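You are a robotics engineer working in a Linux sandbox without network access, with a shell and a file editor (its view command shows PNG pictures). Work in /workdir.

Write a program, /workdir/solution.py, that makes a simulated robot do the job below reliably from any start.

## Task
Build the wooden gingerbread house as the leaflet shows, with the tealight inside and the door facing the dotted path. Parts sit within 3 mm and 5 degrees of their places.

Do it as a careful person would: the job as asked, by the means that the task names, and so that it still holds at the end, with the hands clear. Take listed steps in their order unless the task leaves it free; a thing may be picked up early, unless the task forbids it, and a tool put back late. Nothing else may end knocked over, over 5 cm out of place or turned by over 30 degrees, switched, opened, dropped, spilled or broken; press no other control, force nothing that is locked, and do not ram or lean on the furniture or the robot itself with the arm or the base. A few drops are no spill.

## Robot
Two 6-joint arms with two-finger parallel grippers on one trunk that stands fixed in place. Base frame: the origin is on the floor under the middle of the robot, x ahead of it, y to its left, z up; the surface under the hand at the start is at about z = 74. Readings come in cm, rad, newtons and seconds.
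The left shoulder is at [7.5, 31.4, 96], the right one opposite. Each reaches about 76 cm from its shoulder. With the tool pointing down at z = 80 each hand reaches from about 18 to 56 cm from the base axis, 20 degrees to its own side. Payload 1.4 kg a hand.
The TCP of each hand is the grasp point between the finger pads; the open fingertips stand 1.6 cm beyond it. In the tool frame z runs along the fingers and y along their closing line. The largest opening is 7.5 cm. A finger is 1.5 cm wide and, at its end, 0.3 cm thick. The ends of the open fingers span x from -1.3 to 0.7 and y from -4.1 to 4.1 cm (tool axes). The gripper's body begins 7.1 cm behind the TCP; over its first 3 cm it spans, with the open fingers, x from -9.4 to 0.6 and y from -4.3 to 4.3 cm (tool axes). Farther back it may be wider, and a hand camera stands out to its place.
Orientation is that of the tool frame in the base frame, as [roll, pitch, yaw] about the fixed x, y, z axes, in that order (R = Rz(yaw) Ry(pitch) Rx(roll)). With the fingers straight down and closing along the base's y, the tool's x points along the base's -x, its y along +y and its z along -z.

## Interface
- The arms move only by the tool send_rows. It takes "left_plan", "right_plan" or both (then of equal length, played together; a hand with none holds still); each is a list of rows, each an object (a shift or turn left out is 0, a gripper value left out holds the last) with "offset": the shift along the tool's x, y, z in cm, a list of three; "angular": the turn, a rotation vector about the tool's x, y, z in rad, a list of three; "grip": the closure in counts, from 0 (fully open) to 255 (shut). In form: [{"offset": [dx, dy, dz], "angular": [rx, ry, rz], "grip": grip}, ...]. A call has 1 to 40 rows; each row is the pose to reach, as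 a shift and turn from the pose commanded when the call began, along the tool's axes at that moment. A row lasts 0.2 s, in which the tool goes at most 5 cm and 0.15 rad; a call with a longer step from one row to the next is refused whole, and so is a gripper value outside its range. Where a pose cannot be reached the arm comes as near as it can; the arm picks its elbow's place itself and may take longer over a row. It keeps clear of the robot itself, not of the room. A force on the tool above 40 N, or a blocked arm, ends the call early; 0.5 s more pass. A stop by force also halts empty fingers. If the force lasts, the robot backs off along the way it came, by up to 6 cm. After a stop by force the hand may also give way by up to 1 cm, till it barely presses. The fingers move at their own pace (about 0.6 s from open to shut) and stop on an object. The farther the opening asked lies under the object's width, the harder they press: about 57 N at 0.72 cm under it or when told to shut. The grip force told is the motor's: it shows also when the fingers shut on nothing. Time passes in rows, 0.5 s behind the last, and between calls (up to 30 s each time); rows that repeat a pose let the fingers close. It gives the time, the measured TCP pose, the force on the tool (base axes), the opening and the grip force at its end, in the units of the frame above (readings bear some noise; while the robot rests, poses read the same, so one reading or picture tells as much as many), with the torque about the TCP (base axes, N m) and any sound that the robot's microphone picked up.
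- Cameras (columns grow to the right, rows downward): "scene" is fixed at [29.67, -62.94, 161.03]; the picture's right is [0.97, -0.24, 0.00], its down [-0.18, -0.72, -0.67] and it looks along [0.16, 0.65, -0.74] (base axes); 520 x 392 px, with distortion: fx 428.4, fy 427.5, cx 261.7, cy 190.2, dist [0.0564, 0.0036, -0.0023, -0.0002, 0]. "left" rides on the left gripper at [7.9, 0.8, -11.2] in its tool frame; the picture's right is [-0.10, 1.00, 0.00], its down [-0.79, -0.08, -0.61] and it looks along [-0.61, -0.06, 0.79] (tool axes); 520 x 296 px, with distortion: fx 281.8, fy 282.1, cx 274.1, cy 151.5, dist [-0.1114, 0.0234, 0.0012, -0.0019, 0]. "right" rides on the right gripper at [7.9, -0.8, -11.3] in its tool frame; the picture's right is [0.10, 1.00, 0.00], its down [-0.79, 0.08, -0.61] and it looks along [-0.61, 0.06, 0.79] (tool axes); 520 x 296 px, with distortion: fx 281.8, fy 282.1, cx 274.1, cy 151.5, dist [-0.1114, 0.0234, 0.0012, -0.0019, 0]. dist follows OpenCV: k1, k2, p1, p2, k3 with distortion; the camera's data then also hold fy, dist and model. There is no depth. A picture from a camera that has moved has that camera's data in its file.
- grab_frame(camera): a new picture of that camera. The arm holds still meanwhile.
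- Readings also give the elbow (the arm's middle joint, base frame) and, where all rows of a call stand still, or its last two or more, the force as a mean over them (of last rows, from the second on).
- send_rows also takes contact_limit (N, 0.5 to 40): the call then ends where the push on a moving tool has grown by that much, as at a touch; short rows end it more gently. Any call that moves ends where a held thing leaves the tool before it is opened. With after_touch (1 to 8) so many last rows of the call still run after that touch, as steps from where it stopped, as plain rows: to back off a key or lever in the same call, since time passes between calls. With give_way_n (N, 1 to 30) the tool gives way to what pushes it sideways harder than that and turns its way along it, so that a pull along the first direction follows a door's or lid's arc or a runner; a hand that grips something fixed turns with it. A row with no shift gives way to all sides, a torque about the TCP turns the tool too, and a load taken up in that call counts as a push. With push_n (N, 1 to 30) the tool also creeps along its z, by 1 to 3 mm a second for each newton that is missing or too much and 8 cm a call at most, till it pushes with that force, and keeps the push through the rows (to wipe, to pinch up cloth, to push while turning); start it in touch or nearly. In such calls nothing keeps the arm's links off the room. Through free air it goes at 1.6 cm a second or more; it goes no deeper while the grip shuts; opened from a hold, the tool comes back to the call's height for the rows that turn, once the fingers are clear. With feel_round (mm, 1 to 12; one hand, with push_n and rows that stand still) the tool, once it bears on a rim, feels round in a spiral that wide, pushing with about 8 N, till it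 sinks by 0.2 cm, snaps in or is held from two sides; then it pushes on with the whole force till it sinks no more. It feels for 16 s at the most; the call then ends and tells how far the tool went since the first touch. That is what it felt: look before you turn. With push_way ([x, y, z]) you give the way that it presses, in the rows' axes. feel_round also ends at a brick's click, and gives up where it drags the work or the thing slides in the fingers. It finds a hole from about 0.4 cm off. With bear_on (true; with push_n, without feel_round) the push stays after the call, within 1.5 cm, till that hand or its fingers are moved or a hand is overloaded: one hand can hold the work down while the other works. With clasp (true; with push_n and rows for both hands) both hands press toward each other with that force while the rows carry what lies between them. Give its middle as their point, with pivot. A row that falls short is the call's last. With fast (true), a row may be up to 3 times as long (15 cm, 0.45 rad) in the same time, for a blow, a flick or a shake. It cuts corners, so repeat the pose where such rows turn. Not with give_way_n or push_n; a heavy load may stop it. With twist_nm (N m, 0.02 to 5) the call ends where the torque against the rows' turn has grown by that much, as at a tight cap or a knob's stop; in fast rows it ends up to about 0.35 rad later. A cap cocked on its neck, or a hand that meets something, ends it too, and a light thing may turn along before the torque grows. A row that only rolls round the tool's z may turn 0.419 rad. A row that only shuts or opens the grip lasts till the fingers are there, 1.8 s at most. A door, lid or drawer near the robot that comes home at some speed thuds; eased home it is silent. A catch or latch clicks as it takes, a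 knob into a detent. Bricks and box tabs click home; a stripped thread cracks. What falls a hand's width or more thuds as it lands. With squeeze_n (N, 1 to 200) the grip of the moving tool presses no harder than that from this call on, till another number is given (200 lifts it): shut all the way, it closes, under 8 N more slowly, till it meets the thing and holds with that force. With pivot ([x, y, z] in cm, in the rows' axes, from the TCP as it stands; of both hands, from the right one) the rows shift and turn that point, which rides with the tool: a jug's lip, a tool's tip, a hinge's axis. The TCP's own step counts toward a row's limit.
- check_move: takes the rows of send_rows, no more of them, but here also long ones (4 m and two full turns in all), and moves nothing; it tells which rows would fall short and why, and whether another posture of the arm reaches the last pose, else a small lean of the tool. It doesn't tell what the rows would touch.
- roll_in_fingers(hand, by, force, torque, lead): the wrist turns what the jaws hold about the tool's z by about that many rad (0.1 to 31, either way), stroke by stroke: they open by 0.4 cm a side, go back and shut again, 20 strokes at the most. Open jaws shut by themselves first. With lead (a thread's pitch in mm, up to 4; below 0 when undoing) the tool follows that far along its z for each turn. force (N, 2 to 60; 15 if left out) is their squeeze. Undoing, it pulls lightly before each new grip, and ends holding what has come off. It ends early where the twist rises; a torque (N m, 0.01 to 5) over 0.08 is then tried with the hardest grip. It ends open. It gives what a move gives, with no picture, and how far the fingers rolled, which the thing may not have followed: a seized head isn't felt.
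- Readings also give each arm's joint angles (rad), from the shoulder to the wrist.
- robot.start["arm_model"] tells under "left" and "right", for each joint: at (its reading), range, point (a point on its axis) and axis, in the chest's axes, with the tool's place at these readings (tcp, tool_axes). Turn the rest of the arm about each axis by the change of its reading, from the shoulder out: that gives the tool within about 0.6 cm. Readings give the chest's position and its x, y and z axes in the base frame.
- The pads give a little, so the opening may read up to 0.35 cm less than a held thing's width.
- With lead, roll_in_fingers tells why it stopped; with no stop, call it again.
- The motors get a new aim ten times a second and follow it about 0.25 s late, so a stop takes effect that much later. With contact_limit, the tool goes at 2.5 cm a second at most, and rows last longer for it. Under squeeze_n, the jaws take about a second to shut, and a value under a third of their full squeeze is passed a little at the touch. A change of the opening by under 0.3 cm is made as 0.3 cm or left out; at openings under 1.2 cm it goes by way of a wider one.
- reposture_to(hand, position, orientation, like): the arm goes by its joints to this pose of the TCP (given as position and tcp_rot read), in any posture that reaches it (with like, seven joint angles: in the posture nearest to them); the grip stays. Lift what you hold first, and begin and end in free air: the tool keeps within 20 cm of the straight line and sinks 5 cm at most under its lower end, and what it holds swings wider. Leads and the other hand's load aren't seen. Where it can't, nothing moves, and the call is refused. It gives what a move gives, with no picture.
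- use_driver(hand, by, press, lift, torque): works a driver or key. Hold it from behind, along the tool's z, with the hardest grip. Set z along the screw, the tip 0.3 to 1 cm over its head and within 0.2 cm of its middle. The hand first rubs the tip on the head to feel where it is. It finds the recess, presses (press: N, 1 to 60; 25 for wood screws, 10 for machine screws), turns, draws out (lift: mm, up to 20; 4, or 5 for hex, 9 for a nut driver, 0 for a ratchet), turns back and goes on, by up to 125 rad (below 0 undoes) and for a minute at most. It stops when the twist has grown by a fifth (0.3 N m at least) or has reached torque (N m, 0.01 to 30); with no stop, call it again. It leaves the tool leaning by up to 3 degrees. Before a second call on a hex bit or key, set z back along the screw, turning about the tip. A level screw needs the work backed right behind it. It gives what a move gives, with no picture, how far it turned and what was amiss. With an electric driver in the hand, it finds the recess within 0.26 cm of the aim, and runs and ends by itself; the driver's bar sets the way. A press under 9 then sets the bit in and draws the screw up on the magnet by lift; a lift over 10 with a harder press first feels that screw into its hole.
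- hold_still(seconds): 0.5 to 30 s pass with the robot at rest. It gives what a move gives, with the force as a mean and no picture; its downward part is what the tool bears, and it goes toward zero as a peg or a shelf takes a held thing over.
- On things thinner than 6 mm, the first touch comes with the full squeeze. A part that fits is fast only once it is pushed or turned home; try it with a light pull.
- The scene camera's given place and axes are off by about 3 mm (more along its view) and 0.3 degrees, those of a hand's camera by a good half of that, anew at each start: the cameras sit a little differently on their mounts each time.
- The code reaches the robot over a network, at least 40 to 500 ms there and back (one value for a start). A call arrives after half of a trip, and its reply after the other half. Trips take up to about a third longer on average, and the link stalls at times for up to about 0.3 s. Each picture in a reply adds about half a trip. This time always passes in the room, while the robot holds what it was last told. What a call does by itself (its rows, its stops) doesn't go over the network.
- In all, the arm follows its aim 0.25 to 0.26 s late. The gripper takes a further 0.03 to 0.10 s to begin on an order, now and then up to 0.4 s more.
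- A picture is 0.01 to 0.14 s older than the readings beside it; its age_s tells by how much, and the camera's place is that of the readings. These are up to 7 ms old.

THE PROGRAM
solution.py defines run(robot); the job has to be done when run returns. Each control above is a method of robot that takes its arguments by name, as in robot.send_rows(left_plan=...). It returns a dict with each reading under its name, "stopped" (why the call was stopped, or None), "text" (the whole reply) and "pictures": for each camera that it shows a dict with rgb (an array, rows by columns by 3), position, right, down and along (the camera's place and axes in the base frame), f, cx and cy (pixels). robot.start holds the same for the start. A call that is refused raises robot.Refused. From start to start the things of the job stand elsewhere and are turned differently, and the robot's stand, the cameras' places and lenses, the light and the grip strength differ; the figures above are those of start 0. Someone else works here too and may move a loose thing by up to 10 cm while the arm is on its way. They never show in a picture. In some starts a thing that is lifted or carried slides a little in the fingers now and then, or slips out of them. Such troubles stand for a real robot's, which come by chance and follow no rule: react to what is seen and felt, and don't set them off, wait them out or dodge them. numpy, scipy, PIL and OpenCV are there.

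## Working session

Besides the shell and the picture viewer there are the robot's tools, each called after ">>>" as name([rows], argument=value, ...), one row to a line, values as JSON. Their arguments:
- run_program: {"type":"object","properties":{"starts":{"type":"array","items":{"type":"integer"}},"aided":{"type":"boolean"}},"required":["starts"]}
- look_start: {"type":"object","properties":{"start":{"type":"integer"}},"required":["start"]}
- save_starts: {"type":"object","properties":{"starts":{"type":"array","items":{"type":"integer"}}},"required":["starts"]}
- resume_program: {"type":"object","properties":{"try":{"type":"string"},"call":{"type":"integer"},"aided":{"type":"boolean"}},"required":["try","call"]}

Start 0 reads:
time_s: 0.0
left_position: [22.8, 49.8, 96.73]
left_tcp_rot: [-3.14, -0.014, -3.131]
left_force: [0.4, -0.5, 0.8]
left_torque: [-0.04, 0.02, 0.03]
left_width: 7.5
left_gripper_force: 0.0
left_joint angles: [-0.747, 0.082, 0.0, 1.794, 1.278, 1.58, -0.737]
left_elbow: [9.0, 32.79, 122.28]
right_position: [29.02, -42.18, 101.04]
right_tcp_rot: [-3.136, -0.007, 3.131]
right_force: [1.0, 0.3, 0.1]
right_torque: [-0.02, 0.05, -0.02]
right_width: 7.5
right_gripper_force: 0.0
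right_joint angles: [-0.415, 0.117, 0.0, 1.581, 1.449, 1.578, -0.405]
right_elbow: [10.7, -32.01, 122.2]
chest position: [0.01, 0.0, 95.99]
chest axes: [[1.0, 0.0004, 0.0], [-0.0004, 1.0, 0.0], [0.0, 0.0, 1.0]]
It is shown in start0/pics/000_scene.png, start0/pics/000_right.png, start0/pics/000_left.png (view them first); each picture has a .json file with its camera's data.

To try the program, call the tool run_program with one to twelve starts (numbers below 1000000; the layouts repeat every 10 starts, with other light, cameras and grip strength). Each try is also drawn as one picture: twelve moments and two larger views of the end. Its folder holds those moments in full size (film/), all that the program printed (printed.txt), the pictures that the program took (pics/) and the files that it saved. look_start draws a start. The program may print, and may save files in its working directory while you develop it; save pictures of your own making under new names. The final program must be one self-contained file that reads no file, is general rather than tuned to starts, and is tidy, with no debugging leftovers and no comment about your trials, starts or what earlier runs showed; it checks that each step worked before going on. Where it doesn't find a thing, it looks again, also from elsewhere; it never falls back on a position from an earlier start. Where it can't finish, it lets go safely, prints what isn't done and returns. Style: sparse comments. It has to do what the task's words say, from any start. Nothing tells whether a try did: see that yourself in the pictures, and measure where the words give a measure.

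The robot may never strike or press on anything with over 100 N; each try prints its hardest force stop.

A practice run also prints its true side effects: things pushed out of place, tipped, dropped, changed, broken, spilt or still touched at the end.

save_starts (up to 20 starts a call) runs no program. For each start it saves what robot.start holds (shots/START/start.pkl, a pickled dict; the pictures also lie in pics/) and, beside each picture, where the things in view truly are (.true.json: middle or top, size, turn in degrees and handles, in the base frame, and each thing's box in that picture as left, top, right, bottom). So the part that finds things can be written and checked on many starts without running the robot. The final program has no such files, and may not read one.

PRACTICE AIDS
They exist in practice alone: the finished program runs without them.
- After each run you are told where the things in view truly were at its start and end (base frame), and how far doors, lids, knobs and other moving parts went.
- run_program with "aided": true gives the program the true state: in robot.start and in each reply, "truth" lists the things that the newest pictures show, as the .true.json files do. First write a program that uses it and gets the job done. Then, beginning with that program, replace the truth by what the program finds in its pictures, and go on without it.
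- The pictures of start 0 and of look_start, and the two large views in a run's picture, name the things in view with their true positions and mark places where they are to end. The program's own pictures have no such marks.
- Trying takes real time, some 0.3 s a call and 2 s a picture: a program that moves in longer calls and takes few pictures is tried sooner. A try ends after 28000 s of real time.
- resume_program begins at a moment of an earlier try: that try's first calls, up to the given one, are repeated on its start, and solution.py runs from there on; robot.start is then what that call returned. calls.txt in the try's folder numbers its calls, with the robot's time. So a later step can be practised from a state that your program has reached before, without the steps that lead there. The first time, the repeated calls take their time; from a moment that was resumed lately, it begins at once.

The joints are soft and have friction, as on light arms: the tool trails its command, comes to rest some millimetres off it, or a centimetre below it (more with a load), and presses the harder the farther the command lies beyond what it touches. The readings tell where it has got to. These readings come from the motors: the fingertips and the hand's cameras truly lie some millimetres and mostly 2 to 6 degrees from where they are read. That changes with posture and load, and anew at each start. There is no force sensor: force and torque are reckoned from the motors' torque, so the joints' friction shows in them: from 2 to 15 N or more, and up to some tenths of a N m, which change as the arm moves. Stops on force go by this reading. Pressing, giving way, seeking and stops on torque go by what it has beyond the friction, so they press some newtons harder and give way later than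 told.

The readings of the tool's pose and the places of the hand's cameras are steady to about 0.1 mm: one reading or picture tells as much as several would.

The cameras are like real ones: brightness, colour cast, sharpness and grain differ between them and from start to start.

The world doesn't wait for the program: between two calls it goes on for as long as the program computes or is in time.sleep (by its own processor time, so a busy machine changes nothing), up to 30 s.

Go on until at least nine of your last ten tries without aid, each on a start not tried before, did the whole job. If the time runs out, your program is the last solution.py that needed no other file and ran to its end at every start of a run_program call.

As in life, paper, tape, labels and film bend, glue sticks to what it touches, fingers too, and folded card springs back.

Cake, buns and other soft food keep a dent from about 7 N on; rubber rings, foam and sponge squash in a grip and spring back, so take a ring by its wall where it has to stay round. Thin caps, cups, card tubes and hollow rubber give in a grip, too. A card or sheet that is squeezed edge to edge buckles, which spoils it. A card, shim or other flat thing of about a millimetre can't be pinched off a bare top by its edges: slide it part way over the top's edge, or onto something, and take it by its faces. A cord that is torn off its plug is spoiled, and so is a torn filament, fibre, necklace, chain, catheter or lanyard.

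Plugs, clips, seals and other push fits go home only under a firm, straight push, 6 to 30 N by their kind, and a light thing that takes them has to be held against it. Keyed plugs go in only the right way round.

```bash
cd /workdir; ls -laR . | head -50; cat start0/pics/*.json; nproc; free -g; python3 -V
```

```text
.:
total 16
drwxr-xr-x  4 agent agent 4096 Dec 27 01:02 .
drwxr-xr-x 22 root  root  4096 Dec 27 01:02 ..
drwxr-xr-x  2 agent agent 4096 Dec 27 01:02 pics
drwxr-xr-x  3 agent agent 4096 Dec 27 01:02 start0

./pics:
total 8
drwxr-xr-x 2 agent agent 4096 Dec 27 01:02 .
drwxr-xr-x 4 agent agent 4096 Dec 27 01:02 ..

./start0:
total 12
drwxr-xr-x 3 agent agent 4096 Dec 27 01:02 .
drwxr-xr-x 4 agent agent 4096 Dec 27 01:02 ..
drwxr-xr-x 2 agent agent 4096 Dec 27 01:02 pics

./start0/pics:
total 744
drwxr-xr-x 2 agent agent   4096 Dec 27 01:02 .
drwxr-xr-x 3 agent agent   4096 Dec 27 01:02 ..
-rw-r--r-- 1 agent agent    277 Jan  1  1970 000_left.json
-rw-r--r-- 1 agent agent 177134 Jan  1  1970 000_left.png
-rw-r--r-- 1 agent agent    276 Jan  1  1970 000_right.json
-rw-r--r-- 1 agent agent 231871 Jan  1  1970 000_right.png
-rw-r--r-- 1 agent agent    276 Jan  1  1970 000_scene.json
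-rw-r--r-- 1 agent agent 326539 Jan  1  1970 000_scene.png
{"position": [15.06, 50.48, 108.09], "right": [0.0872, 0.9962, -0.0015], "down": [0.7964, -0.0688, 0.6008], "along": [0.5984, -0.0536, -0.7993], "f": 281.8, "cx": 274.1, "cy": 151.5, "fy": 282.1, "dist": [-0.1114, 0.0234, 0.0012, -0.0019, 0], "model": "radial", "age_s": 0.112}{"position": [21.21, -42.88, 112.39], "right": [-0.087, 0.9962, -0.0029], "down": [0.7922, 0.0709, 0.6061], "along": [0.6039, 0.0505, -0.7954], "f": 281.8, "cx": 274.1, "cy": 151.5, "fy": 282.1, "dist": [-0.1114, 0.0234, 0.0012, -0.0019, 0], "model": "radial", "age_s": 0.134}{"position": [29.67, -62.94, 161.03], "right": [0.9719, -0.2354, 0.0], "down": [-0.1751, -0.7229, -0.6684], "along": [0.1573, 0.6496, -0.7438], "f": 428.4, "cx": 261.7, "cy": 190.2, "fy": 427.5, "dist": [0.0564, 0.0036, -0.0023, -0.0002, 0], "model": "radial", "age_s": 0.121}2
               total        used        free      shared  buff/cache   available
Mem:               3           0           3           0           0           3
Swap:              0           0           0
Python 3.13.15
```

View /workdir/start0/pics/000_scene.png

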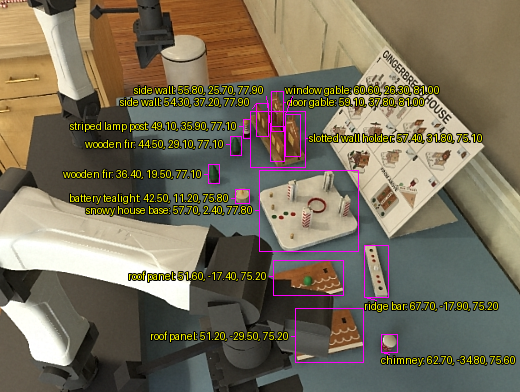

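View /workdir/start0/pics/000_right.png

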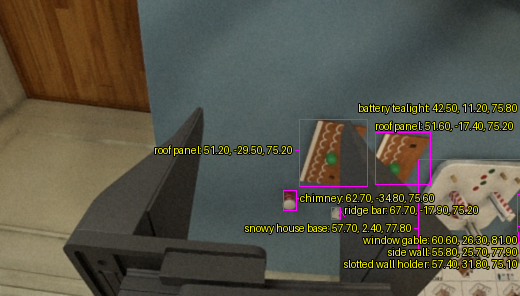

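View /workdir/start0/pics/000_left.png

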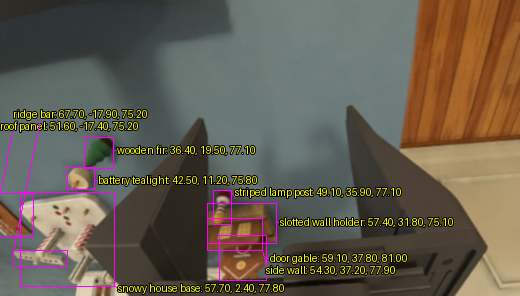

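>>> save_starts(starts=[0,1,2,3,4,5,6,7,8,9,10,11,12,13,14,15,16,17,18,19])

```text
shots/0: start.pkl, pics/000_scene.true.json, pics/000_right.true.json, pics/000_left.true.json
shots/1: start.pkl, pics/000_scene.true.json, pics/000_right.true.json, pics/000_left.true.json
shots/2: start.pkl, pics/000_scene.true.json, pics/000_right.true.json, pics/000_left.true.json
shots/3: start.pkl, pics/000_scene.true.json, pics/000_right.true.json, pics/000_left.true.json
shots/4: start.pkl, pics/000_scene.true.json, pics/000_right.true.json, pics/000_left.true.json
shots/5: start.pkl, pics/000_scene.true.json, pics/000_right.true.json, pics/000_left.true.json
shots/6: start.pkl, pics/000_scene.true.json, pics/000_right.true.json, pics/000_left.true.json
shots/7: start.pkl, pics/000_scene.true.json, pics/000_right.true.json, pics/000_left.true.json
shots/8: start.pkl, pics/000_scene.true.json, pics/000_right.true.json, pics/000_left.true.json
shots/9: start.pkl, pics/000_scene.true.json, pics/000_right.true.json, pics/000_left.true.json
shots/10: start.pkl, pics/000_scene.true.json, pics/000_right.true.json, pics/000_left.true.json
shots/11: start.pkl, pics/000_scene.true.json, pics/000_right.true.json, pics/000_left.true.json
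shots/12: start.pkl, pics/000_scene.true.json, pics/000_right.true.json, pics/000_left.true.json
shots/13: start.pkl, pics/000_scene.true.json, pics/000_right.true.json, pics/000_left.true.json
shots/14: start.pkl, pics/000_scene.true.json, pics/000_right.true.json, pics/000_left.true.json
shots/15: start.pkl, pics/000_scene.true.json, pics/000_right.true.json, pics/000_left.true.json
shots/16: start.pkl, pics/000_scene.true.json, pics/000_right.true.json, pics/000_left.true.json
shots/17: start.pkl, pics/000_scene.true.json, pics/000_right.true.json, pics/000_left.true.json
shots/18: start.pkl, pics/000_scene.true.json, pics/000_right.true.json, pics/000_left.true.json
shots/19: start.pkl, pics/000_scene.true.json, pics/000_right.true.json, pics/000_left.true.json
```

>>> look_start(start=1)

```text
time_s: 0.0
left_position: [22.61, 49.92, 99.62]
left_tcp_rot: [3.134, 0.002, -3.134]
left_force: [0.7, -1.2, -0.1]
left_torque: [0.02, 0.03, 0.01]
left_width: 7.5
left_gripper_force: 0.1
left_joint angles: [-0.757, 0.061, 0.0, 1.696, 1.377, 1.574, -0.75]
left_elbow: [8.58, 32.49, 122.4]
right_position: [29.09, -41.75, 96.68]
right_tcp_rot: [-3.138, -0.012, 3.133]
right_force: [-0.2, 0.0, 0.5]
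right_torque: [0.0, 0.02, -0.03]
right_width: 7.5
right_gripper_force: 0.0
right_joint angles: [-0.4, 0.113, 0.0, 1.761, 1.278, 1.58, -0.391]
right_elbow: [10.58, -31.9, 122.19]
chest position: [0.0, -0.0, 96.01]
chest axes: [[1.0, 0.0, 0.0], [0.0, 1.0, 0.0], [0.0, 0.0, 1.0]]
pictures: runs/002_start1/pics/000_scene.png, runs/002_start1/pics/000_right.png, runs/002_start1/pics/000_left.png
```

```bash
cd /workdir; ls -la shots/0 shots/0/pics; cat shots/0/pics/000_scene.true.json; python3 -c "
import pickle
d=pickle.load(open('shots/0/start.pkl','rb'))
for k,v in d.items():
    if k=='pictures':
        for c,p in v.items(): print(c,{a:(b if a!='rgb' else b.shape) for a,b in p.items()})
    else: print(k,v)
"; pip list 2>/dev/null
```

```text
shots/0:
total 1516
drwxr-xr-x  3 agent agent    4096 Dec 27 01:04 .
drwxr-xr-x 22 agent agent    4096 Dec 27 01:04 ..
drwxr-xr-x  2 agent agent    4096 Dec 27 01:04 pics
-rw-r--r--  1 agent agent 1539976 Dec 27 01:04 start.pkl

shots/0/pics:
total 740
drwxr-xr-x 2 agent agent   4096 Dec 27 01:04 .
drwxr-xr-x 3 agent agent   4096 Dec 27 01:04 ..
-rw-r--r-- 1 agent agent    277 Jan  1  1970 000_left.json
-rw-r--r-- 1 agent agent 168181 Jan  1  1970 000_left.png
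-rw-r--r-- 1 agent agent   2166 Jan  1  1970 000_left.true.json
-rw-r--r-- 1 agent agent    276 Jan  1  1970 000_right.json
-rw-r--r-- 1 agent agent 232707 Jan  1  1970 000_right.png
-rw-r--r-- 1 agent agent   2174 Jan  1  1970 000_right.true.json
-rw-r--r-- 1 agent agent    276 Jan  1  1970 000_scene.json
-rw-r--r-- 1 agent agent 315781 Jan  1  1970 000_scene.png
-rw-r--r-- 1 agent agent   2318 Jan  1  1970 000_scene.true.json
{"time_s": 0.0, "things": [{"name": "snowy house base", "centre": [57.7, 2.4, 77.8], "size": [20.0, 20.5, 7.6], "yaw": -84.0, "tilt": 0, "foot_top_z": [74.0, 81.6], "box": [259, 170, 358, 251]}, {"name": "door gable", "centre": [59.1, 37.8, 81.0], "size": [8.1, 1.2, 12.3], "yaw": -82.0, "tilt": 0, "foot_top_z": [74.8, 87.1], "box": [271, 91, 283, 131]}, {"name": "window gable", "centre": [60.6, 26.3, 81.0], "size": [8.1, 0.6, 12.3], "yaw": -82.0, "tilt": 0, "foot_top_z": [74.8, 87.1], "box": [285, 114, 300, 156]}, {"name": "side wall", "centre": [54.3, 37.2, 77.9], "size": [9.1, 0.6, 6.2], "yaw": -82.0, "tilt": 0, "foot_top_z": [74.8, 81.0], "box": [256, 103, 268, 136]}, {"name": "side wall", "centre": [55.8, 25.7, 77.9], "size": [9.1, 0.6, 6.2], "yaw": -82.0, "tilt": 0, "foot_top_z": [74.8, 81.0], "box": [270, 126, 284, 161]}, {"name": "roof panel", "centre": [51.6, -17.4, 75.2], "size": [8.2, 13.8, 2.4], "yaw": -88.0, "tilt": 0, "foot_top_z": [74.0, 76.4], "box": [273, 260, 343, 295]}, {"name": "roof panel", "centre": [51.2, -29.5, 75.2], "size": [8.2, 13.8, 2.4], "yaw": -91.0, "tilt": 0, "foot_top_z": [74.0, 76.4], "box": [295, 308, 363, 362]}, {"name": "ridge bar", "centre": [67.7, -17.9, 75.2], "size": [2.4, 13.2, 2.5], "yaw": -12.0, "tilt": 0, "foot_top_z": [74.0, 76.5], "box": [364, 245, 388, 297]}, {"name": "chimney", "centre": [62.7, -34.8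, 75.6], "size": [2.6, 2.6, 3.3], "yaw": -100.0, "tilt": 0, "foot_top_z": [74.0, 77.3], "box": [381, 334, 397, 352]}, {"name": "battery tealight", "centre": [42.5, 11.2, 75.8], "size": [3.7, 3.7, 3.6], "yaw": -110.0, "tilt": 0, "foot_top_z": [74.0, 77.6], "box": [235, 189, 249, 203]}, {"name": "wooden fir", "centre": [36.4, 19.5, 77.1], "size": [3.2, 3.2, 6.2], "yaw": -61.0, "tilt": 0, "foot_top_z": [74.0, 80.2], "box": [208, 164, 219, 183]}, {"name": "wooden fir", "centre": [44.5, 29.1, 77.1], "size": [3.2, 3.2, 6.2], "yaw": -108.0, "tilt": 0, "foot_top_z": [74.0, 80.2], "box": [230, 136, 241, 155]}, {"name": "striped lamp post", "centre": [49.1, 35.9, 77.1], "size": [2.2, 2.2, 6.2], "yaw": -84.0, "tilt": 0, "foot_top_z": [74.0, 80.2], "box": [243, 119, 250, 138]}, {"name": "slotted wall holder", "centre": [57.4, 31.8, 75.1], "size": [22.4, 8.4, 2.2], "yaw": -82.0, "tilt": 0, "foot_top_z": [74.0, 76.2], "box": [250, 111, 305, 167]}]}stopped None
text time_s: 0.0
left_position: [22.8, 49.8, 96.73]
left_tcp_rot: [-3.14, -0.014, -3.131]
left_force: [0.4, -0.5, 0.8]
left_torque: [-0.04, 0.02, 0.03]
left_width: 7.5
left_gripper_force: 0.0
left_joint angles: [-0.747, 0.082, 0.0, 1.794, 1.278, 1.58, -0.737]
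left_elbow: [9.0, 32.79, 122.28]
right_position: [29.02, -42.18, 101.04]
right_tcp_rot: [-3.136, -0.007, 3.131]
right_force: [1.0, 0.3, 0.1]
right_torque: [-0.02, 0.05, -0.02]
right_width: 7.5
right_gripper_force: 0.0
right_joint angles: [-0.415, 0.117, 0.0, 1.581, 1.449, 1.578, -0.405]
right_elbow: [10.7, -32.01, 122.2]
chest position: [0.01, 0.0, 95.99]
chest axes: [[1.0, 0.0004, 0.0], [-0.0004, 1.0, 0.0], [0.0, 0.0, 1.0]]
time_s 0.0
left_position [22.8, 49.8, 96.73]
left_tcp_rot [-3.14, -0.014, -3.131]
left_force [0.4, -0.5, 0.8]
left_torque [-0.04, 0.02, 0.03]
left_width 7.5
left_gripper_force 0.0
left_joint angles [-0.747, 0.082, 0.0, 1.794, 1.278, 1.58, -0.737]
left_elbow [9.0, 32.79, 122.28]
right_position [29.02, -42.18, 101.04]
right_tcp_rot [-3.136, -0.007, 3.131]
right_force [1.0, 0.3, 0.1]
right_torque [-0.02, 0.05, -0.02]
right_width 7.5
right_gripper_force 0.0
right_joint angles [-0.415, 0.117, 0.0, 1.581, 1.449, 1.578, -0.405]
right_elbow [10.7, -32.01, 122.2]
chest position [0.01, 0.0, 95.99]
chest axes [[1.0, 0.0004, 0.0], [-0.0004, 1.0, 0.0], [0.0, 0.0, 1.0]]
scene {'position': array([ 29.67, -62.94, 161.03]), 'right': array([ 0.9719, -0.2354,  0.    ]), 'down': array([-0.1751, -0.7229, -0.6684]), 'along': array([ 0.1573,  0.6496, -0.7438]), 'f': 428.4, 'cx': 261.7, 'cy': 190.2, 'fy': 427.5, 'dist': array([ 0.0564,  0.0036, -0.0023, -0.0002,  0.    ]), 'model': 'radial', 'age_s': 0.121, 'rgb': (392, 520, 3)}
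right {'position': array([ 21.21, -42.88, 112.39]), 'right': array([-0.087 ,  0.9962, -0.0029]), 'down': array([0.7922, 0.0709, 0.6061]), 'along': array([ 0.6039,  0.0505, -0.7954]), 'f': 281.8, 'cx': 274.1, 'cy': 151.5, 'fy': 282.1, 'dist': array([-0.1114,  0.0234,  0.0012, -0.0019,  0.    ]), 'model': 'radial', 'age_s': 0.134, 'rgb': (296, 520, 3)}
left {'position': array([ 15.06,  50.48, 108.09]), 'right': array([ 0.0872,  0.9962, -0.0015]), 'down': array([ 0.7964, -0.0688,  0.6008]), 'along': array([ 0.5984, -0.0536, -0.7993]), 'f': 281.8, 'cx': 274.1, 'cy': 151.5, 'fy': 282.1, 'dist': array([-0.1114,  0.0234,  0.0012, -0.0019,  0.    ]), 'model': 'radial', 'age_s': 0.112, 'rgb': (296, 520, 3)}
arm_model {'left': {'at': [-0.74683, 0.08116, 0.0, 1.79367, 1.2781, 1.5797, -0.73601], 'range': [[-2.58309, 3.01942], [-1.53589, 2.05949], [0.0, 0.0], [0.03491, 3.05433], [-1.53589, 1.53589], [0.03491, 3.10669], [-2.05949, 2.05949]], 'point': [[6.0, 30.0, -4.09], [7.47, 31.36, 0.0], [7.47, 31.36, 0.0], [9.04, 32.81, 26.31], [27.51, 49.91, 24.7], [30.35, 52.54, 17.26], [27.4, 49.85, 13.77]], 'axis': [[0.0, 0.0, -1.0], [-0.6793, 0.7339, 0.0], [0.0, 0.0, 0.0], [-0.6793, 0.7339, 0.0], [-0.6793, 0.7339, 0.0], [0.7338, 0.6793, -0.0114], [0.0145, 0.0012, 0.9999]], 'slides': [False, False, False, False, False, False, False], 'tcp': [22.81, 49.79, 0.74], 'tool_axes': [[-0.9998, -0.0108, 0.0145], [-0.0108, 0.9999, -0.001], [-0.0145, -0.0012, -0.9999]]}, 'right': {'at': [-0.41609, 0.11711, 0.0, 1.58179, 1.4481, 1.57813, -0.40561], 'range': [[-2.58309, 3.01942], [-1.53589, 2.05949], [0.0, 0.0], [0.03491, 3.05433], [-1.53589, 1.53589], [0.03491, 3.10669], [-2.05949, 2.05949]], 'point': [[6.0, -30.0, -4.09], [7.83, -30.81, 0.0], [7.83, -30.81, 0.0], [10.65, -32.05, 26.22], [33.58, -42.19, 29.04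], [37.15, -43.77, 21.62], [33.51, -42.19, 18.11]], 'axis': [[0.0, 0.0, 1.0], [0.4043, 0.9146, 0.0], [0.0, 0.0, 0.0], [0.4043, 0.9146, 0.0], [0.4043, 0.9146, 0.0], [-0.9146, 0.4043, 0.0054], [-0.0079, -0.0045, -1.0]], 'slides': [False, False, False, False, False, False, False], 'tcp': [29.01, -42.2, 5.04], 'tool_axes': [[-0.9999, 0.0106, 0.0078], [0.0105, 0.9999, -0.0046], [-0.0079, -0.0045, -1.0]]}}
```

View /workdir/runs/002_start1/pics/000_scene.png

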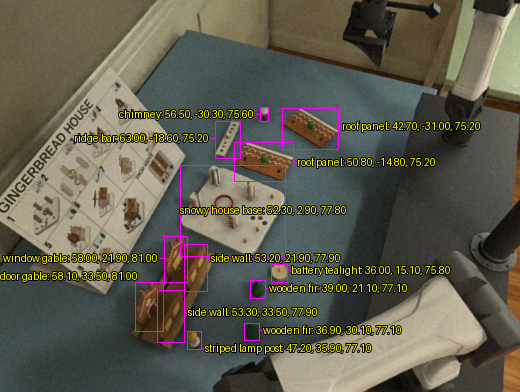

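```bash
cd /workdir; mkdir -p my; cat > my/mont.py <<'E'
import sys,cv2,numpy as np
def mont(files,cols,out,scale=1,labels=None):
    ims=[cv2.imread(f) if isinstance(f,str) else f for f in files]
    ims=[cv2.resize(i,None,fx=scale,fy=scale,interpolation=cv2.INTER_CUBIC) for i in ims]
    h=max(i.shape[0] for i in ims); w=max(i.shape[1] for i in ims)
    rows=(len(ims)+cols-1)//cols
    M=np.zeros((rows*h,cols*w,3),np.uint8)
    for k,i in enumerate(ims):
        r,c=divmod(k,cols); M[r*h:r*h+i.shape[0],c*w:c*w+i.shape[1]]=i
        if labels: cv2.putText(M,str(labels[k]),(c*w+4,r*h+16),0,0.55,(0,255,255),2)
    cv2.imwrite(out,M)
if __name__=='__main__':
    mont(sys.argv[4:],int(sys.argv[2]),sys.argv[1],float(sys.argv[3]),[f.split('/')[-1][:-4] for f in sys.argv[4:]])
E
python3 -c "
from my.mont import *
mont([f'shots/{i}/pics/000_scene.png' for i in range(12)],4,'my/scenes.png',1,list(range(12)))"
python3 - <<'E'
import json,pickle,numpy as np
for s in range(20):
    d=pickle.load(open(f'/workdir/shots/{s}/start.pkl','rb'))
    T={}
    th=json.load(open(f'/workdir/shots/{s}/pics/000_scene.true.json'))['things']
    print(s,'cam',d['pictures']['scene']['position'],d['pictures']['scene']['f'],d['pictures']['left']['f'],d['left_position'],d['right_position'])
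    if s<11:
      for t in th: print('    ',t['name'],t['centre'],t['size'],t['yaw'])
E
```

```text
0 cam [ 29.67 -62.94 161.03] 428.4 281.8 [22.8, 49.8, 96.73] [29.02, -42.18, 101.04]
     snowy house base [57.7, 2.4, 77.8] [20.0, 20.5, 7.6] -84.0
     door gable [59.1, 37.8, 81.0] [8.1, 1.2, 12.3] -82.0
     window gable [60.6, 26.3, 81.0] [8.1, 0.6, 12.3] -82.0
     side wall [54.3, 37.2, 77.9] [9.1, 0.6, 6.2] -82.0
     side wall [55.8, 25.7, 77.9] [9.1, 0.6, 6.2] -82.0
     roof panel [51.6, -17.4, 75.2] [8.2, 13.8, 2.4] -88.0
     roof panel [51.2, -29.5, 75.2] [8.2, 13.8, 2.4] -91.0
     ridge bar [67.7, -17.9, 75.2] [2.4, 13.2, 2.5] -12.0
     chimney [62.7, -34.8, 75.6] [2.6, 2.6, 3.3] -100.0
     battery tealight [42.5, 11.2, 75.8] [3.7, 3.7, 3.6] -110.0
     wooden fir [36.4, 19.5, 77.1] [3.2, 3.2, 6.2] -61.0
     wooden fir [44.5, 29.1, 77.1] [3.2, 3.2, 6.2] -108.0
     striped lamp post [49.1, 35.9, 77.1] [2.2, 2.2, 6.2] -84.0
     slotted wall holder [57.4, 31.8, 75.1] [22.4, 8.4, 2.2] -82.0
1 cam [ 25.01  57.   168.69] 446.7 281.8 [22.61, 49.92, 99.62] [29.09, -41.75, 96.68]
     snowy house base [52.3, 2.9, 77.8] [20.0, 20.5, 7.6] -96.0
     door gable [58.1, 33.5, 81.0] [8.1, 1.2, 12.3] -90.0
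     window gable [58.0, 21.9, 81.0] [8.1, 0.6, 12.3] -90.0
     side wall [53.3, 33.5, 77.9] [9.1, 0.6, 6.2] -90.0
     side wall [53.2, 21.9, 77.9] [9.1, 0.6, 6.2] -90.0
     roof panel [50.8, -14.8, 75.2] [8.2, 13.8, 2.4] -93.0
     roof panel [42.7, -31.0, 75.2] [8.2, 13.8, 2.4] -110.0
     ridge bar [63.0, -18.6, 75.2] [2.4, 13.2, 2.5] 3.0
     chimney [56.5, -30.3, 75.6] [2.6, 2.6, 3.3] -103.0
     battery tealight [36.0, 15.1, 75.8] [3.7, 3.7, 3.6] -97.0
     wooden fir [39.0, 21.1, 77.1] [3.2, 3.2, 6.2] -107.0
     wooden fir [36.9, 30.1, 77.1] [3.2, 3.2, 6.2] -119.0
     striped lamp post [47.2, 35.9, 77.1] [2.2, 2.2, 6.2] -85.0
2 cam [  6.52  55.37 166.58] 349.9 281.8 [22.83, 50.4, 96.74] [29.17, -41.79, 96.81]
     snowy house base [49.2, 2.3, 77.8] [20.0, 20.5, 7.6] -100.0
     door gable [59.1, 33.8, 81.0] [8.1, 1.2, 12.3] -80.0
     window gable [61.2, 22.4, 81.0] [8.1, 0.6, 12.3] -80.0
     side wall [54.4, 33.0, 77.9] [9.1, 0.6, 6.2] -80.0
     side wall [56.5, 21.6, 77.9] [9.1, 0.6, 6.2] -80.0
     roof panel [45.3, -15.3, 75.2] [8.2, 13.8, 2.4] -91.0
     roof panel [45.9, -31.0, 75.2] [8.2, 13.8, 2.4] -79.0
     ridge bar [59.2, -18.1, 75.2] [2.4, 13.2, 2.5] -22.0
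     chimney [71.6, -30.7, 75.6] [2.6, 2.6, 3.3] -102.0
     battery tealight [47.0, 17.5, 75.8] [3.7, 3.7, 3.6] -90.0
     wooden fir [43.5, 23.9, 77.1] [3.2, 3.2, 6.2] -68.0
     wooden fir [43.1, 30.4, 77.1] [3.2, 3.2, 6.2] -84.0
3 cam [ 11.92 -74.49 192.66] 528.9 281.8 [22.87, 49.76, 99.22] [28.91, -42.09, 96.83]
     snowy house base [50.6, 2.1, 77.8] [20.0, 20.5, 7.6] -86.0
     door gable [63.8, 31.9, 81.0] [8.1, 1.2, 12.3] -93.0
     window gable [63.2, 20.3, 81.0] [8.1, 0.6, 12.3] -93.0
     side wall [59.0, 32.2, 77.9] [9.1, 0.6, 6.2] -93.0
     side wall [58.4, 20.6, 77.9] [9.1, 0.6, 6.2] -93.0
     roof panel [47.4, -16.3, 75.2] [8.2, 13.8, 2.4] -84.0
     roof panel [47.0, -31.9, 75.2] [8.2, 13.8, 2.4] -81.0
     ridge bar [67.1, -14.1, 75.2] [2.4, 13.2, 2.5] 16.0
     chimney [57.7, -33.7, 75.6] [2.6, 2.6, 3.3] -82.0
     battery tealight [35.6, 12.3, 75.8] [3.7, 3.7, 3.6] -95.0
     wooden fir [37.5, 22.6, 77.1] [3.2, 3.2, 6.2] -112.0
     wooden fir [36.4, 29.9, 77.1] [3.2, 3.2, 6.2] -114.0
     striped lamp post [49.9, 39.3, 77.1] [2.2, 2.2, 6.2] -108.0
4 cam [ 22.21  96.06 171.23] 533.8 281.8 [32.59, 22.24, 100.65] [29.19, -41.53, 96.61]
     snowy house base [57.1, 3.1, 77.8] [20.0, 20.5, 7.6] -85.0
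     door gable [59.7, 34.1, 81.0] [8.1, 1.2, 12.3] -80.0
     window gable [61.8, 22.7, 81.0] [8.1, 0.6, 12.3] -80.0
     side wall [55.0, 33.2, 77.9] [9.1, 0.6, 6.2] -80.0
     side wall [57.1, 21.8, 77.9] [9.1, 0.6, 6.2] -80.0
     roof panel [44.3, -17.3, 75.2] [8.2, 13.8, 2.4] -93.0
     roof panel [45.6, -31.8, 75.2] [8.2, 13.8, 2.4] -70.0
     ridge bar [65.2, -17.6, 75.2] [2.4, 13.2, 2.5] -15.0
     chimney [73.3, -18.6, 75.6] [2.6, 2.6, 3.3] -84.0
     battery tealight [44.4, 18.8, 75.8] [3.7, 3.7, 3.6] -110.0
     wooden fir [35.1, 18.6, 77.1] [3.2, 3.2, 6.2] -126.0
     wooden fir [38.4, 26.6, 77.1] [3.2, 3.2, 6.2] -71.0
     striped lamp post [48.3, 41.3, 77.1] [2.2, 2.2, 6.2] -101.0
     slotted wall holder [58.4, 28.0, 75.1] [22.4, 8.4, 2.2] -80.0
5 cam [-22.21  75.17 227.22] 533.8 281.8 [30.47, 25.1, 96.97] [26.88, -3.31, 97.12]
     snowy house base [50.4, 3.5, 77.8] [20.0, 20.5, 7.6] -92.0
     door gable [63.1, 33.5, 81.0] [8.1, 1.2, 12.3] -82.0
     window gable [64.7, 22.0, 81.0] [8.1, 0.6, 12.3] -82.0
     side wall [58.3, 32.9, 77.9] [9.1, 0.6, 6.2] -82.0
     side wall [59.9, 21.4, 77.9] [9.1, 0.6, 6.2] -82.0
     roof panel [44.0, -14.6, 75.2] [8.2, 13.8, 2.4] -89.0
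     roof panel [40.3, -27.1, 75.2] [8.2, 13.8, 2.4] -87.0
     ridge bar [61.5, -17.3, 75.2] [2.4, 13.2, 2.5] -38.0
     chimney [65.0, -33.6, 75.6] [2.6, 2.6, 3.3] -63.0
     battery tealight [45.2, 17.7, 75.8] [3.7, 3.7, 3.6] -84.0
     wooden fir [49.0, 23.5, 77.1] [3.2, 3.2, 6.2] -59.0
     wooden fir [35.5, 26.7, 77.1] [3.2, 3.2, 6.2] -113.0
     striped lamp post [47.9, 28.9, 77.1] [2.2, 2.2, 6.2] -69.0
     slotted wall holder [61.5, 27.4, 75.1] [22.4, 8.4, 2.2] -82.0
6 cam [ 26.37   2.51 185.61] 441.3 281.8 [23.26, 49.38, 101.17] [31.56, -10.46, 97.07]
     snowy house base [54.8, 3.3, 77.8] [20.0, 20.5, 7.6] -90.0
     door gable [60.4, 34.4, 81.0] [8.1, 1.2, 12.3] -85.0
     window gable [61.4, 22.9, 81.0] [8.1, 0.6, 12.3] -85.0
     side wall [55.6, 34.0, 77.9] [9.1, 0.6, 6.2] -85.0
     side wall [56.6, 22.4, 77.9] [9.1, 0.6, 6.2] -85.0
     roof panel [45.7, -15.5, 75.2] [8.2, 13.8, 2.4] -71.0
     roof panel [43.4, -29.5, 75.2] [8.2, 13.8, 2.4] -99.0
     ridge bar [63.4, -20.0, 75.2] [2.4, 13.2, 2.5] 12.0
     chimney [73.3, -25.9, 75.6] [2.6, 2.6, 3.3] -58.0
     battery tealight [38.3, 11.2, 75.8] [3.7, 3.7, 3.6] -59.0
     wooden fir [40.2, 19.3, 77.1] [3.2, 3.2, 6.2] -96.0
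     wooden fir [40.5, 32.8, 77.1] [3.2, 3.2, 6.2] -110.0
     striped lamp post [47.3, 29.3, 77.1] [2.2, 2.2, 6.2] -117.0
7 cam [ 23.23 -66.34 147.06] 422.1 281.8 [23.39, 49.38, 96.74] [26.53, -7.34, 100.14]
     snowy house base [49.0, 0.3, 77.8] [20.0, 20.5, 7.6] -91.0
     door gable [60.8, 30.7, 81.0] [8.1, 1.2, 12.3] -98.0
     window gable [59.2, 19.3, 81.0] [8.1, 0.6, 12.3] -98.0
     side wall [56.0, 31.4, 77.9] [9.1, 0.6, 6.2] -98.0
     side wall [54.5, 19.9, 77.9] [9.1, 0.6, 6.2] -98.0
     roof panel [47.8, -17.0, 75.2] [8.2, 13.8, 2.4] -95.0
     roof panel [44.9, -29.8, 75.2] [8.2, 13.8, 2.4] -95.0
     ridge bar [63.0, -18.6, 75.2] [2.4, 13.2, 2.5] -14.0
     chimney [71.7, -29.1, 75.6] [2.6, 2.6, 3.3] -73.0
     battery tealight [45.5, 14.9, 75.8] [3.7, 3.7, 3.6] -112.0
     wooden fir [40.4, 22.2, 77.1] [3.2, 3.2, 6.2] -53.0
     wooden fir [47.6, 25.4, 77.1] [3.2, 3.2, 6.2] -65.0
     striped lamp post [37.5, 28.2, 77.1] [2.2, 2.2, 6.2] -89.0
8 cam [ 25.87 -44.96 166.28] 423.7 281.8 [27.96, 30.94, 103.22] [30.83, -37.72, 97.02]
     snowy house base [49.3, 12.8, 77.8] [20.0, 20.5, 7.6] -85.0
     door gable [60.4, 43.9, 81.0] [8.1, 1.2, 12.3] -68.0
     window gable [64.8, 33.2, 81.0] [8.1, 0.6, 12.3] -68.0
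     side wall [55.9, 42.1, 77.9] [9.1, 0.6, 6.2] -68.0
     side wall [60.4, 31.4, 77.9] [9.1, 0.6, 6.2] -68.0
     roof panel [46.3, -7.2, 75.2] [8.2, 13.8, 2.4] -84.0
     roof panel [50.1, -22.0, 75.2] [8.2, 13.8, 2.4] -72.0
     ridge bar [63.3, -6.4, 75.2] [2.4, 13.2, 2.5] -13.0
     chimney [64.5, -19.8, 75.6] [2.6, 2.6, 3.3] -93.0
     battery tealight [48.0, 29.2, 75.8] [3.7, 3.7, 3.6] -120.0
     wooden fir [39.5, 27.4, 77.1] [3.2, 3.2, 6.2] -95.0
     wooden fir [42.4, 38.7, 77.1] [3.2, 3.2, 6.2] -58.0
     striped lamp post [47.7, 42.6, 77.1] [2.2, 2.2, 6.2] -54.0
     slotted wall holder [60.4, 37.7, 75.1] [22.4, 8.4, 2.2] -68.0
9 cam [ 16.01 106.33 152.17] 533.8 281.8 [36.39, 24.76, 97.02] [32.22, -9.38, 97.06]
     snowy house base [57.6, 2.3, 77.8] [20.0, 20.5, 7.6] -100.0
     door gable [61.1, 33.4, 81.0] [8.1, 1.2, 12.3] -102.0
     window gable [58.7, 22.1, 81.0] [8.1, 0.6, 12.3] -102.0
     side wall [56.4, 34.4, 77.9] [9.1, 0.6, 6.2] -102.0
     side wall [54.0, 23.1, 77.9] [9.1, 0.6, 6.2] -102.0
     roof panel [50.4, -16.6, 75.2] [8.2, 13.8, 2.4] -100.0
     roof panel [42.3, -30.3, 75.2] [8.2, 13.8, 2.4] -89.0
     ridge bar [61.8, -18.5, 75.2] [2.4, 13.2, 2.5] -10.0
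     chimney [54.3, -30.1, 75.6] [2.6, 2.6, 3.3] -79.0
     battery tealight [43.1, 18.4, 75.8] [3.7, 3.7, 3.6] -104.0
     wooden fir [40.3, 24.7, 77.1] [3.2, 3.2, 6.2] -83.0
     wooden fir [42.0, 29.9, 77.1] [3.2, 3.2, 6.2] -93.0
     striped lamp post [46.1, 34.9, 77.1] [2.2, 2.2, 6.2] -123.0
     slotted wall holder [57.5, 28.2, 75.1] [22.4, 8.4, 2.2] -102.0
10 cam [ 25.53  72.78 156.91] 458.7 281.8 [22.92, 49.77, 100.25] [31.85, -9.99, 97.04]
     snowy house base [57.7, 2.4, 77.8] [20.0, 20.5, 7.6] -84.0
     door gable [59.1, 37.8, 81.0] [8.1, 1.2, 12.3] -82.0
     window gable [60.6, 26.3, 81.0] [8.1, 0.6, 12.3] -82.0
     side wall [54.3, 37.2, 77.9] [9.1, 0.6, 6.2] -82.0
     side wall [55.8, 25.7, 77.9] [9.1, 0.6, 6.2] -82.0
     roof panel [51.6, -17.4, 75.2] [8.2, 13.8, 2.4] -88.0
     roof panel [51.2, -29.5, 75.2] [8.2, 13.8, 2.4] -91.0
     ridge bar [67.7, -17.9, 75.2] [2.4, 13.2, 2.5] -12.0
     chimney [62.7, -34.8, 75.6] [2.6, 2.6, 3.3] -100.0
     battery tealight [42.5, 11.2, 75.8] [3.7, 3.7, 3.6] -110.0
     wooden fir [36.4, 19.5, 77.1] [3.2, 3.2, 6.2] -61.0
     wooden fir [44.5, 29.1, 77.1] [3.2, 3.2, 6.2] -108.0
     striped lamp post [49.1, 35.9, 77.1] [2.2, 2.2, 6.2] -84.0
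11 cam [ -22.72 -100.98  209.86] 533.8 281.8 [22.51, 49.86, 102.23] [28.95, -41.61, 96.73]
12 cam [ 29.75 -15.41 179.99] 347.9 281.8 [31.51, 23.98, 96.9] [31.82, -9.6, 97.07]
13 cam [ 26.24 -54.53 162.76] 421.7 281.8 [28.81, 17.2, 102.12] [29.04, -42.18, 96.78]
14 cam [ 23.79 104.71 160.3 ] 533.8 281.8 [35.71, 30.3, 96.98] [29.2, -41.51, 98.94]
15 cam [ 11.37  54.08 170.83] 533.8 281.8 [22.7, 49.91, 99.47] [32.08, -8.97, 97.09]
16 cam [ 25.1   -6.43 184.47] 533.8 281.8 [23.37, 49.44, 101.55] [31.42, -10.08, 97.14]
17 cam [ 29.17 -70.29 143.8 ] 426.5 281.8 [32.59, 22.35, 96.95] [26.84, -4.47, 97.04]
18 cam [ 30.49 -45.06 167.45] 419.9 281.8 [27.67, 28.31, 96.9] [30.78, -37.71, 97.09]
19 cam [ 13.56  64.69 192.7 ] 533.8 281.8 [30.47, 24.96, 96.94] [29.02, -41.92, 96.64]
```

View /workdir/my/scenes.png

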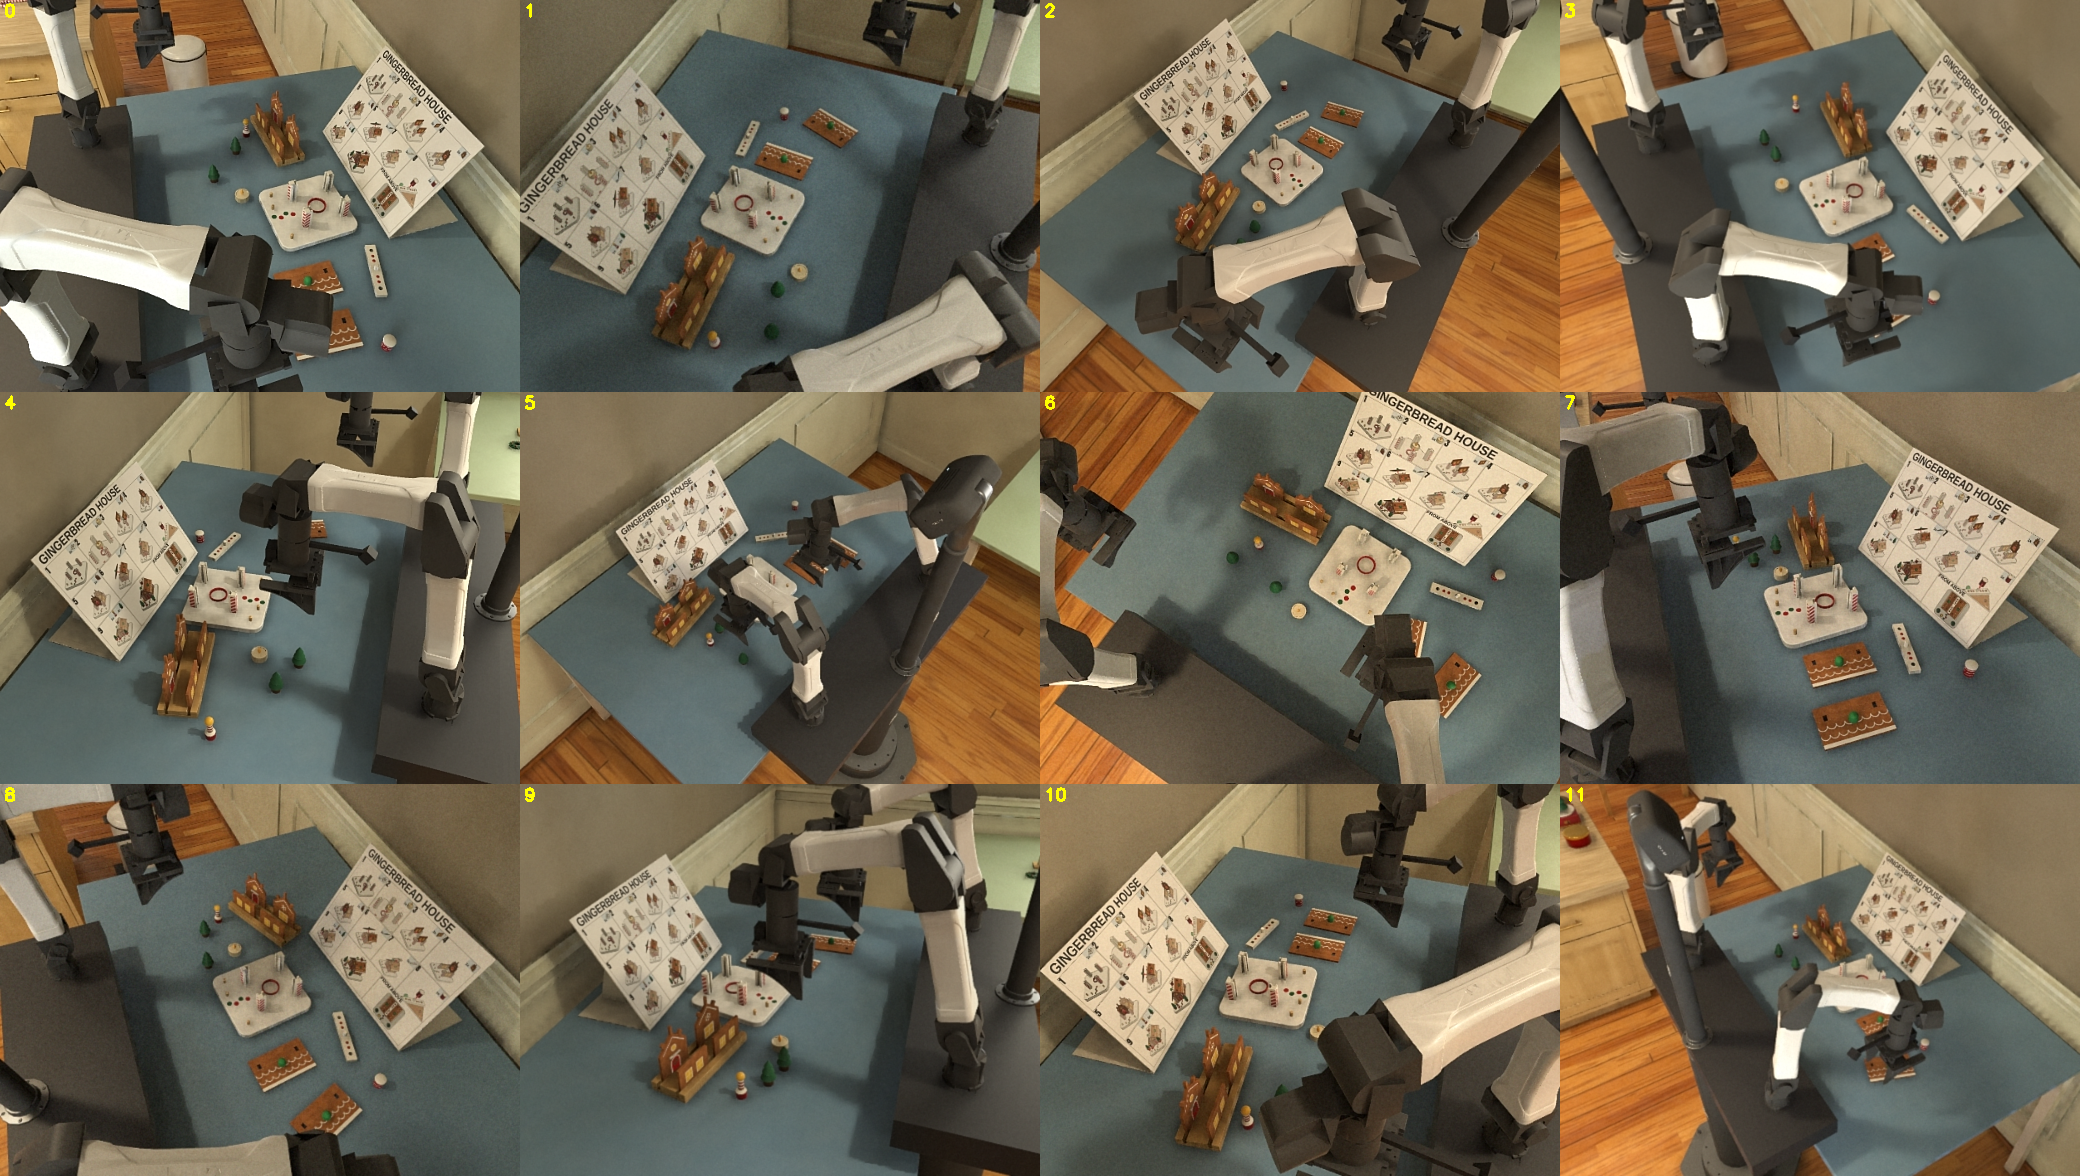

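```bash
cd /workdir; cat > my/geo.py <<'E'
import numpy as np, cv2, pickle, json
def ray(p,uv):
    K=np.array([[p['f'],0,p['cx']],[0,p['fy'],p['cy']],[0,0,1.]])
    n=cv2.undistortPoints(np.array(uv,float).reshape(-1,1,2),K,np.array(p['dist'],float)).reshape(-1,2)
    R=np.array([p['right'],p['down'],p['along']]).T
    return np.c_[n,np.ones(len(n))]@R.T
def tri(obs):
    A=np.zeros((3,3));b=np.zeros(3)
    for p,uv in obs:
        d=ray(p,uv)[0];d/=np.linalg.norm(d);M=np.eye(3)-np.outer(d,d);A+=M;b+=M@np.array(p['position'])
    return np.linalg.solve(A,b)
E
python3 - <<'E'
from my.geo import *
a=pickle.load(open('shots/0/start.pkl','rb'))['pictures']['scene'];b=pickle.load(open('shots/10/start.pkl','rb'))['pictures']['scene']
for u,v in [((381,44),(1,176)),((484,146),(116,68)),((392,236),(186,157)),((324,131),(100,289))]:
    print(tri([(a,u),(b,v)]))
E
cat > solution.py <<'E'
import numpy as np, pickle, time
from scipy.spatial.transform import Rotation as Ro

CAM={'left':(np.array([7.9,.8,-11.2]),np.array([[-.1,1,0],[-.79,-.08,-.61],[-.61,-.06,.79]]).T),
     'right':(np.array([7.9,-.8,-11.3]),np.array([[.1,1,0],[-.79,.08,-.61],[-.61,.06,.79]]).T)}
DOWN=np.diag([-1.,1,-1])
def ori(yaw=0,pitch=0,roll=0):
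    return (Ro.from_euler('z',yaw,degrees=True)*Ro.from_euler('y',-pitch,degrees=True)*Ro.from_euler('x',roll,degrees=True)).as_matrix()@DOWN
class Arm:
    def __init__(s,robot,h):
        s.r=robot;s.h=h;s.last=robot.start
        s.p,s.R=s.read()
    def read(s):
        return np.array(s.last[s.h+'_position']),Ro.from_euler('xyz',s.last[s.h+'_tcp_rot']).as_matrix()
    def go(s,p,R,v=3.,**kw):
        p=np.array(p,float)
        d=s.R.T@(p-s.p);w=Ro.from_matrix(s.R.T@R).as_rotvec()
        n=int(max(1,np.ceil(np.linalg.norm(d)/v),np.ceil(np.linalg.norm(w)/.12)))
        rows=[dict(offset=list(d*k/n),angular=list(w*k/n)) for k in range(1,n+1)]
        t=time.time()
        s.last=s.r.send_rows(**{s.h+'_plan':rows},**kw)
        s.p,s.R=p,R
        a,B=s.read()
        print('go',s.h,p.round(2),'err',(a-p).round(2),np.degrees(Ro.from_matrix(B@R.T).as_rotvec()).round(2),s.last['stopped'],list(s.last.get('pictures',{})),round(time.time()-t,2),s.last[s.h+'_joint angles'])
    def view(s,target,dist,yaw,pitch):
        R=ori(yaw,pitch);c,C=CAM[s.h]
        al=R@C[:,2]
        s.go(np.array(target)-al*dist-R@c,R)
def run(robot):
    L=Arm(robot,'left');R=Arm(robot,'right')
    log=[]
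    def snap(A,tag):
        r=robot.grab_frame(camera=A.h);log.append((tag,r))
        return r
    L.go([30,35,102],ori());print(L.last['text'])
    L.view([78,14,90],40,-15,35);r=snap(L,'leaf');print(r['text']);print(r.keys())
    for y in (24,14,4):
        for z in (95,86):
            L.view([78+(z-90)*.6,y,z],24,-5,30);snap(L,'leaf')
    L.go([35,15,102],ori())
    L.view([57.7,2.4,76],30,-20,0);snap(L,'base')
    L.view([57.4,31.8,79],30,0,0);snap(L,'holder')
    L.view([43,25,76],28,0,0);snap(L,'small')
    L.go([25,45,100],ori())
    R.view([55,-24,75],32,0,0);snap(R,'roof')
    R.view([57.7,2.4,76],30,20,0);snap(R,'base')
    pickle.dump(log,open('log.pkl','wb'))
E
```

```text
[ 85.26263713  31.50699069 102.49675887]
[ 89.08734564  -9.51090059 100.902502  ]
[ 74.72776605 -10.75500679  76.14598777]
[73.33691647 32.24917348 74.79662175]
```

```bash
cd /workdir; python3 - <<'E'
s=open('solution.py').read()
s=s.replace("L.view([78,14,90],40,-15,35)","L.view([80.5,11,88.5],42,-5,30)")
s=s.replace("""    for y in (24,14,4):
        for z in (95,86):
            L.view([78+(z-90)*.6,y,z],24,-5,30);snap(L,'leaf')""","""    for z,ys in ((94,(25,15,6,-3)),(86,(-3,6,15,25)),(79,(25,15,6,-3))):
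        for y in ys:
            L.view([80.5+(z-88.5)*.5,y,z],19,-5,25 if z>80 else 15);snap(L,'leaf')
    L.go([45,5,100],ori())""")
open('solution.py','w').write(s)
E
```

```text
(no output)
```

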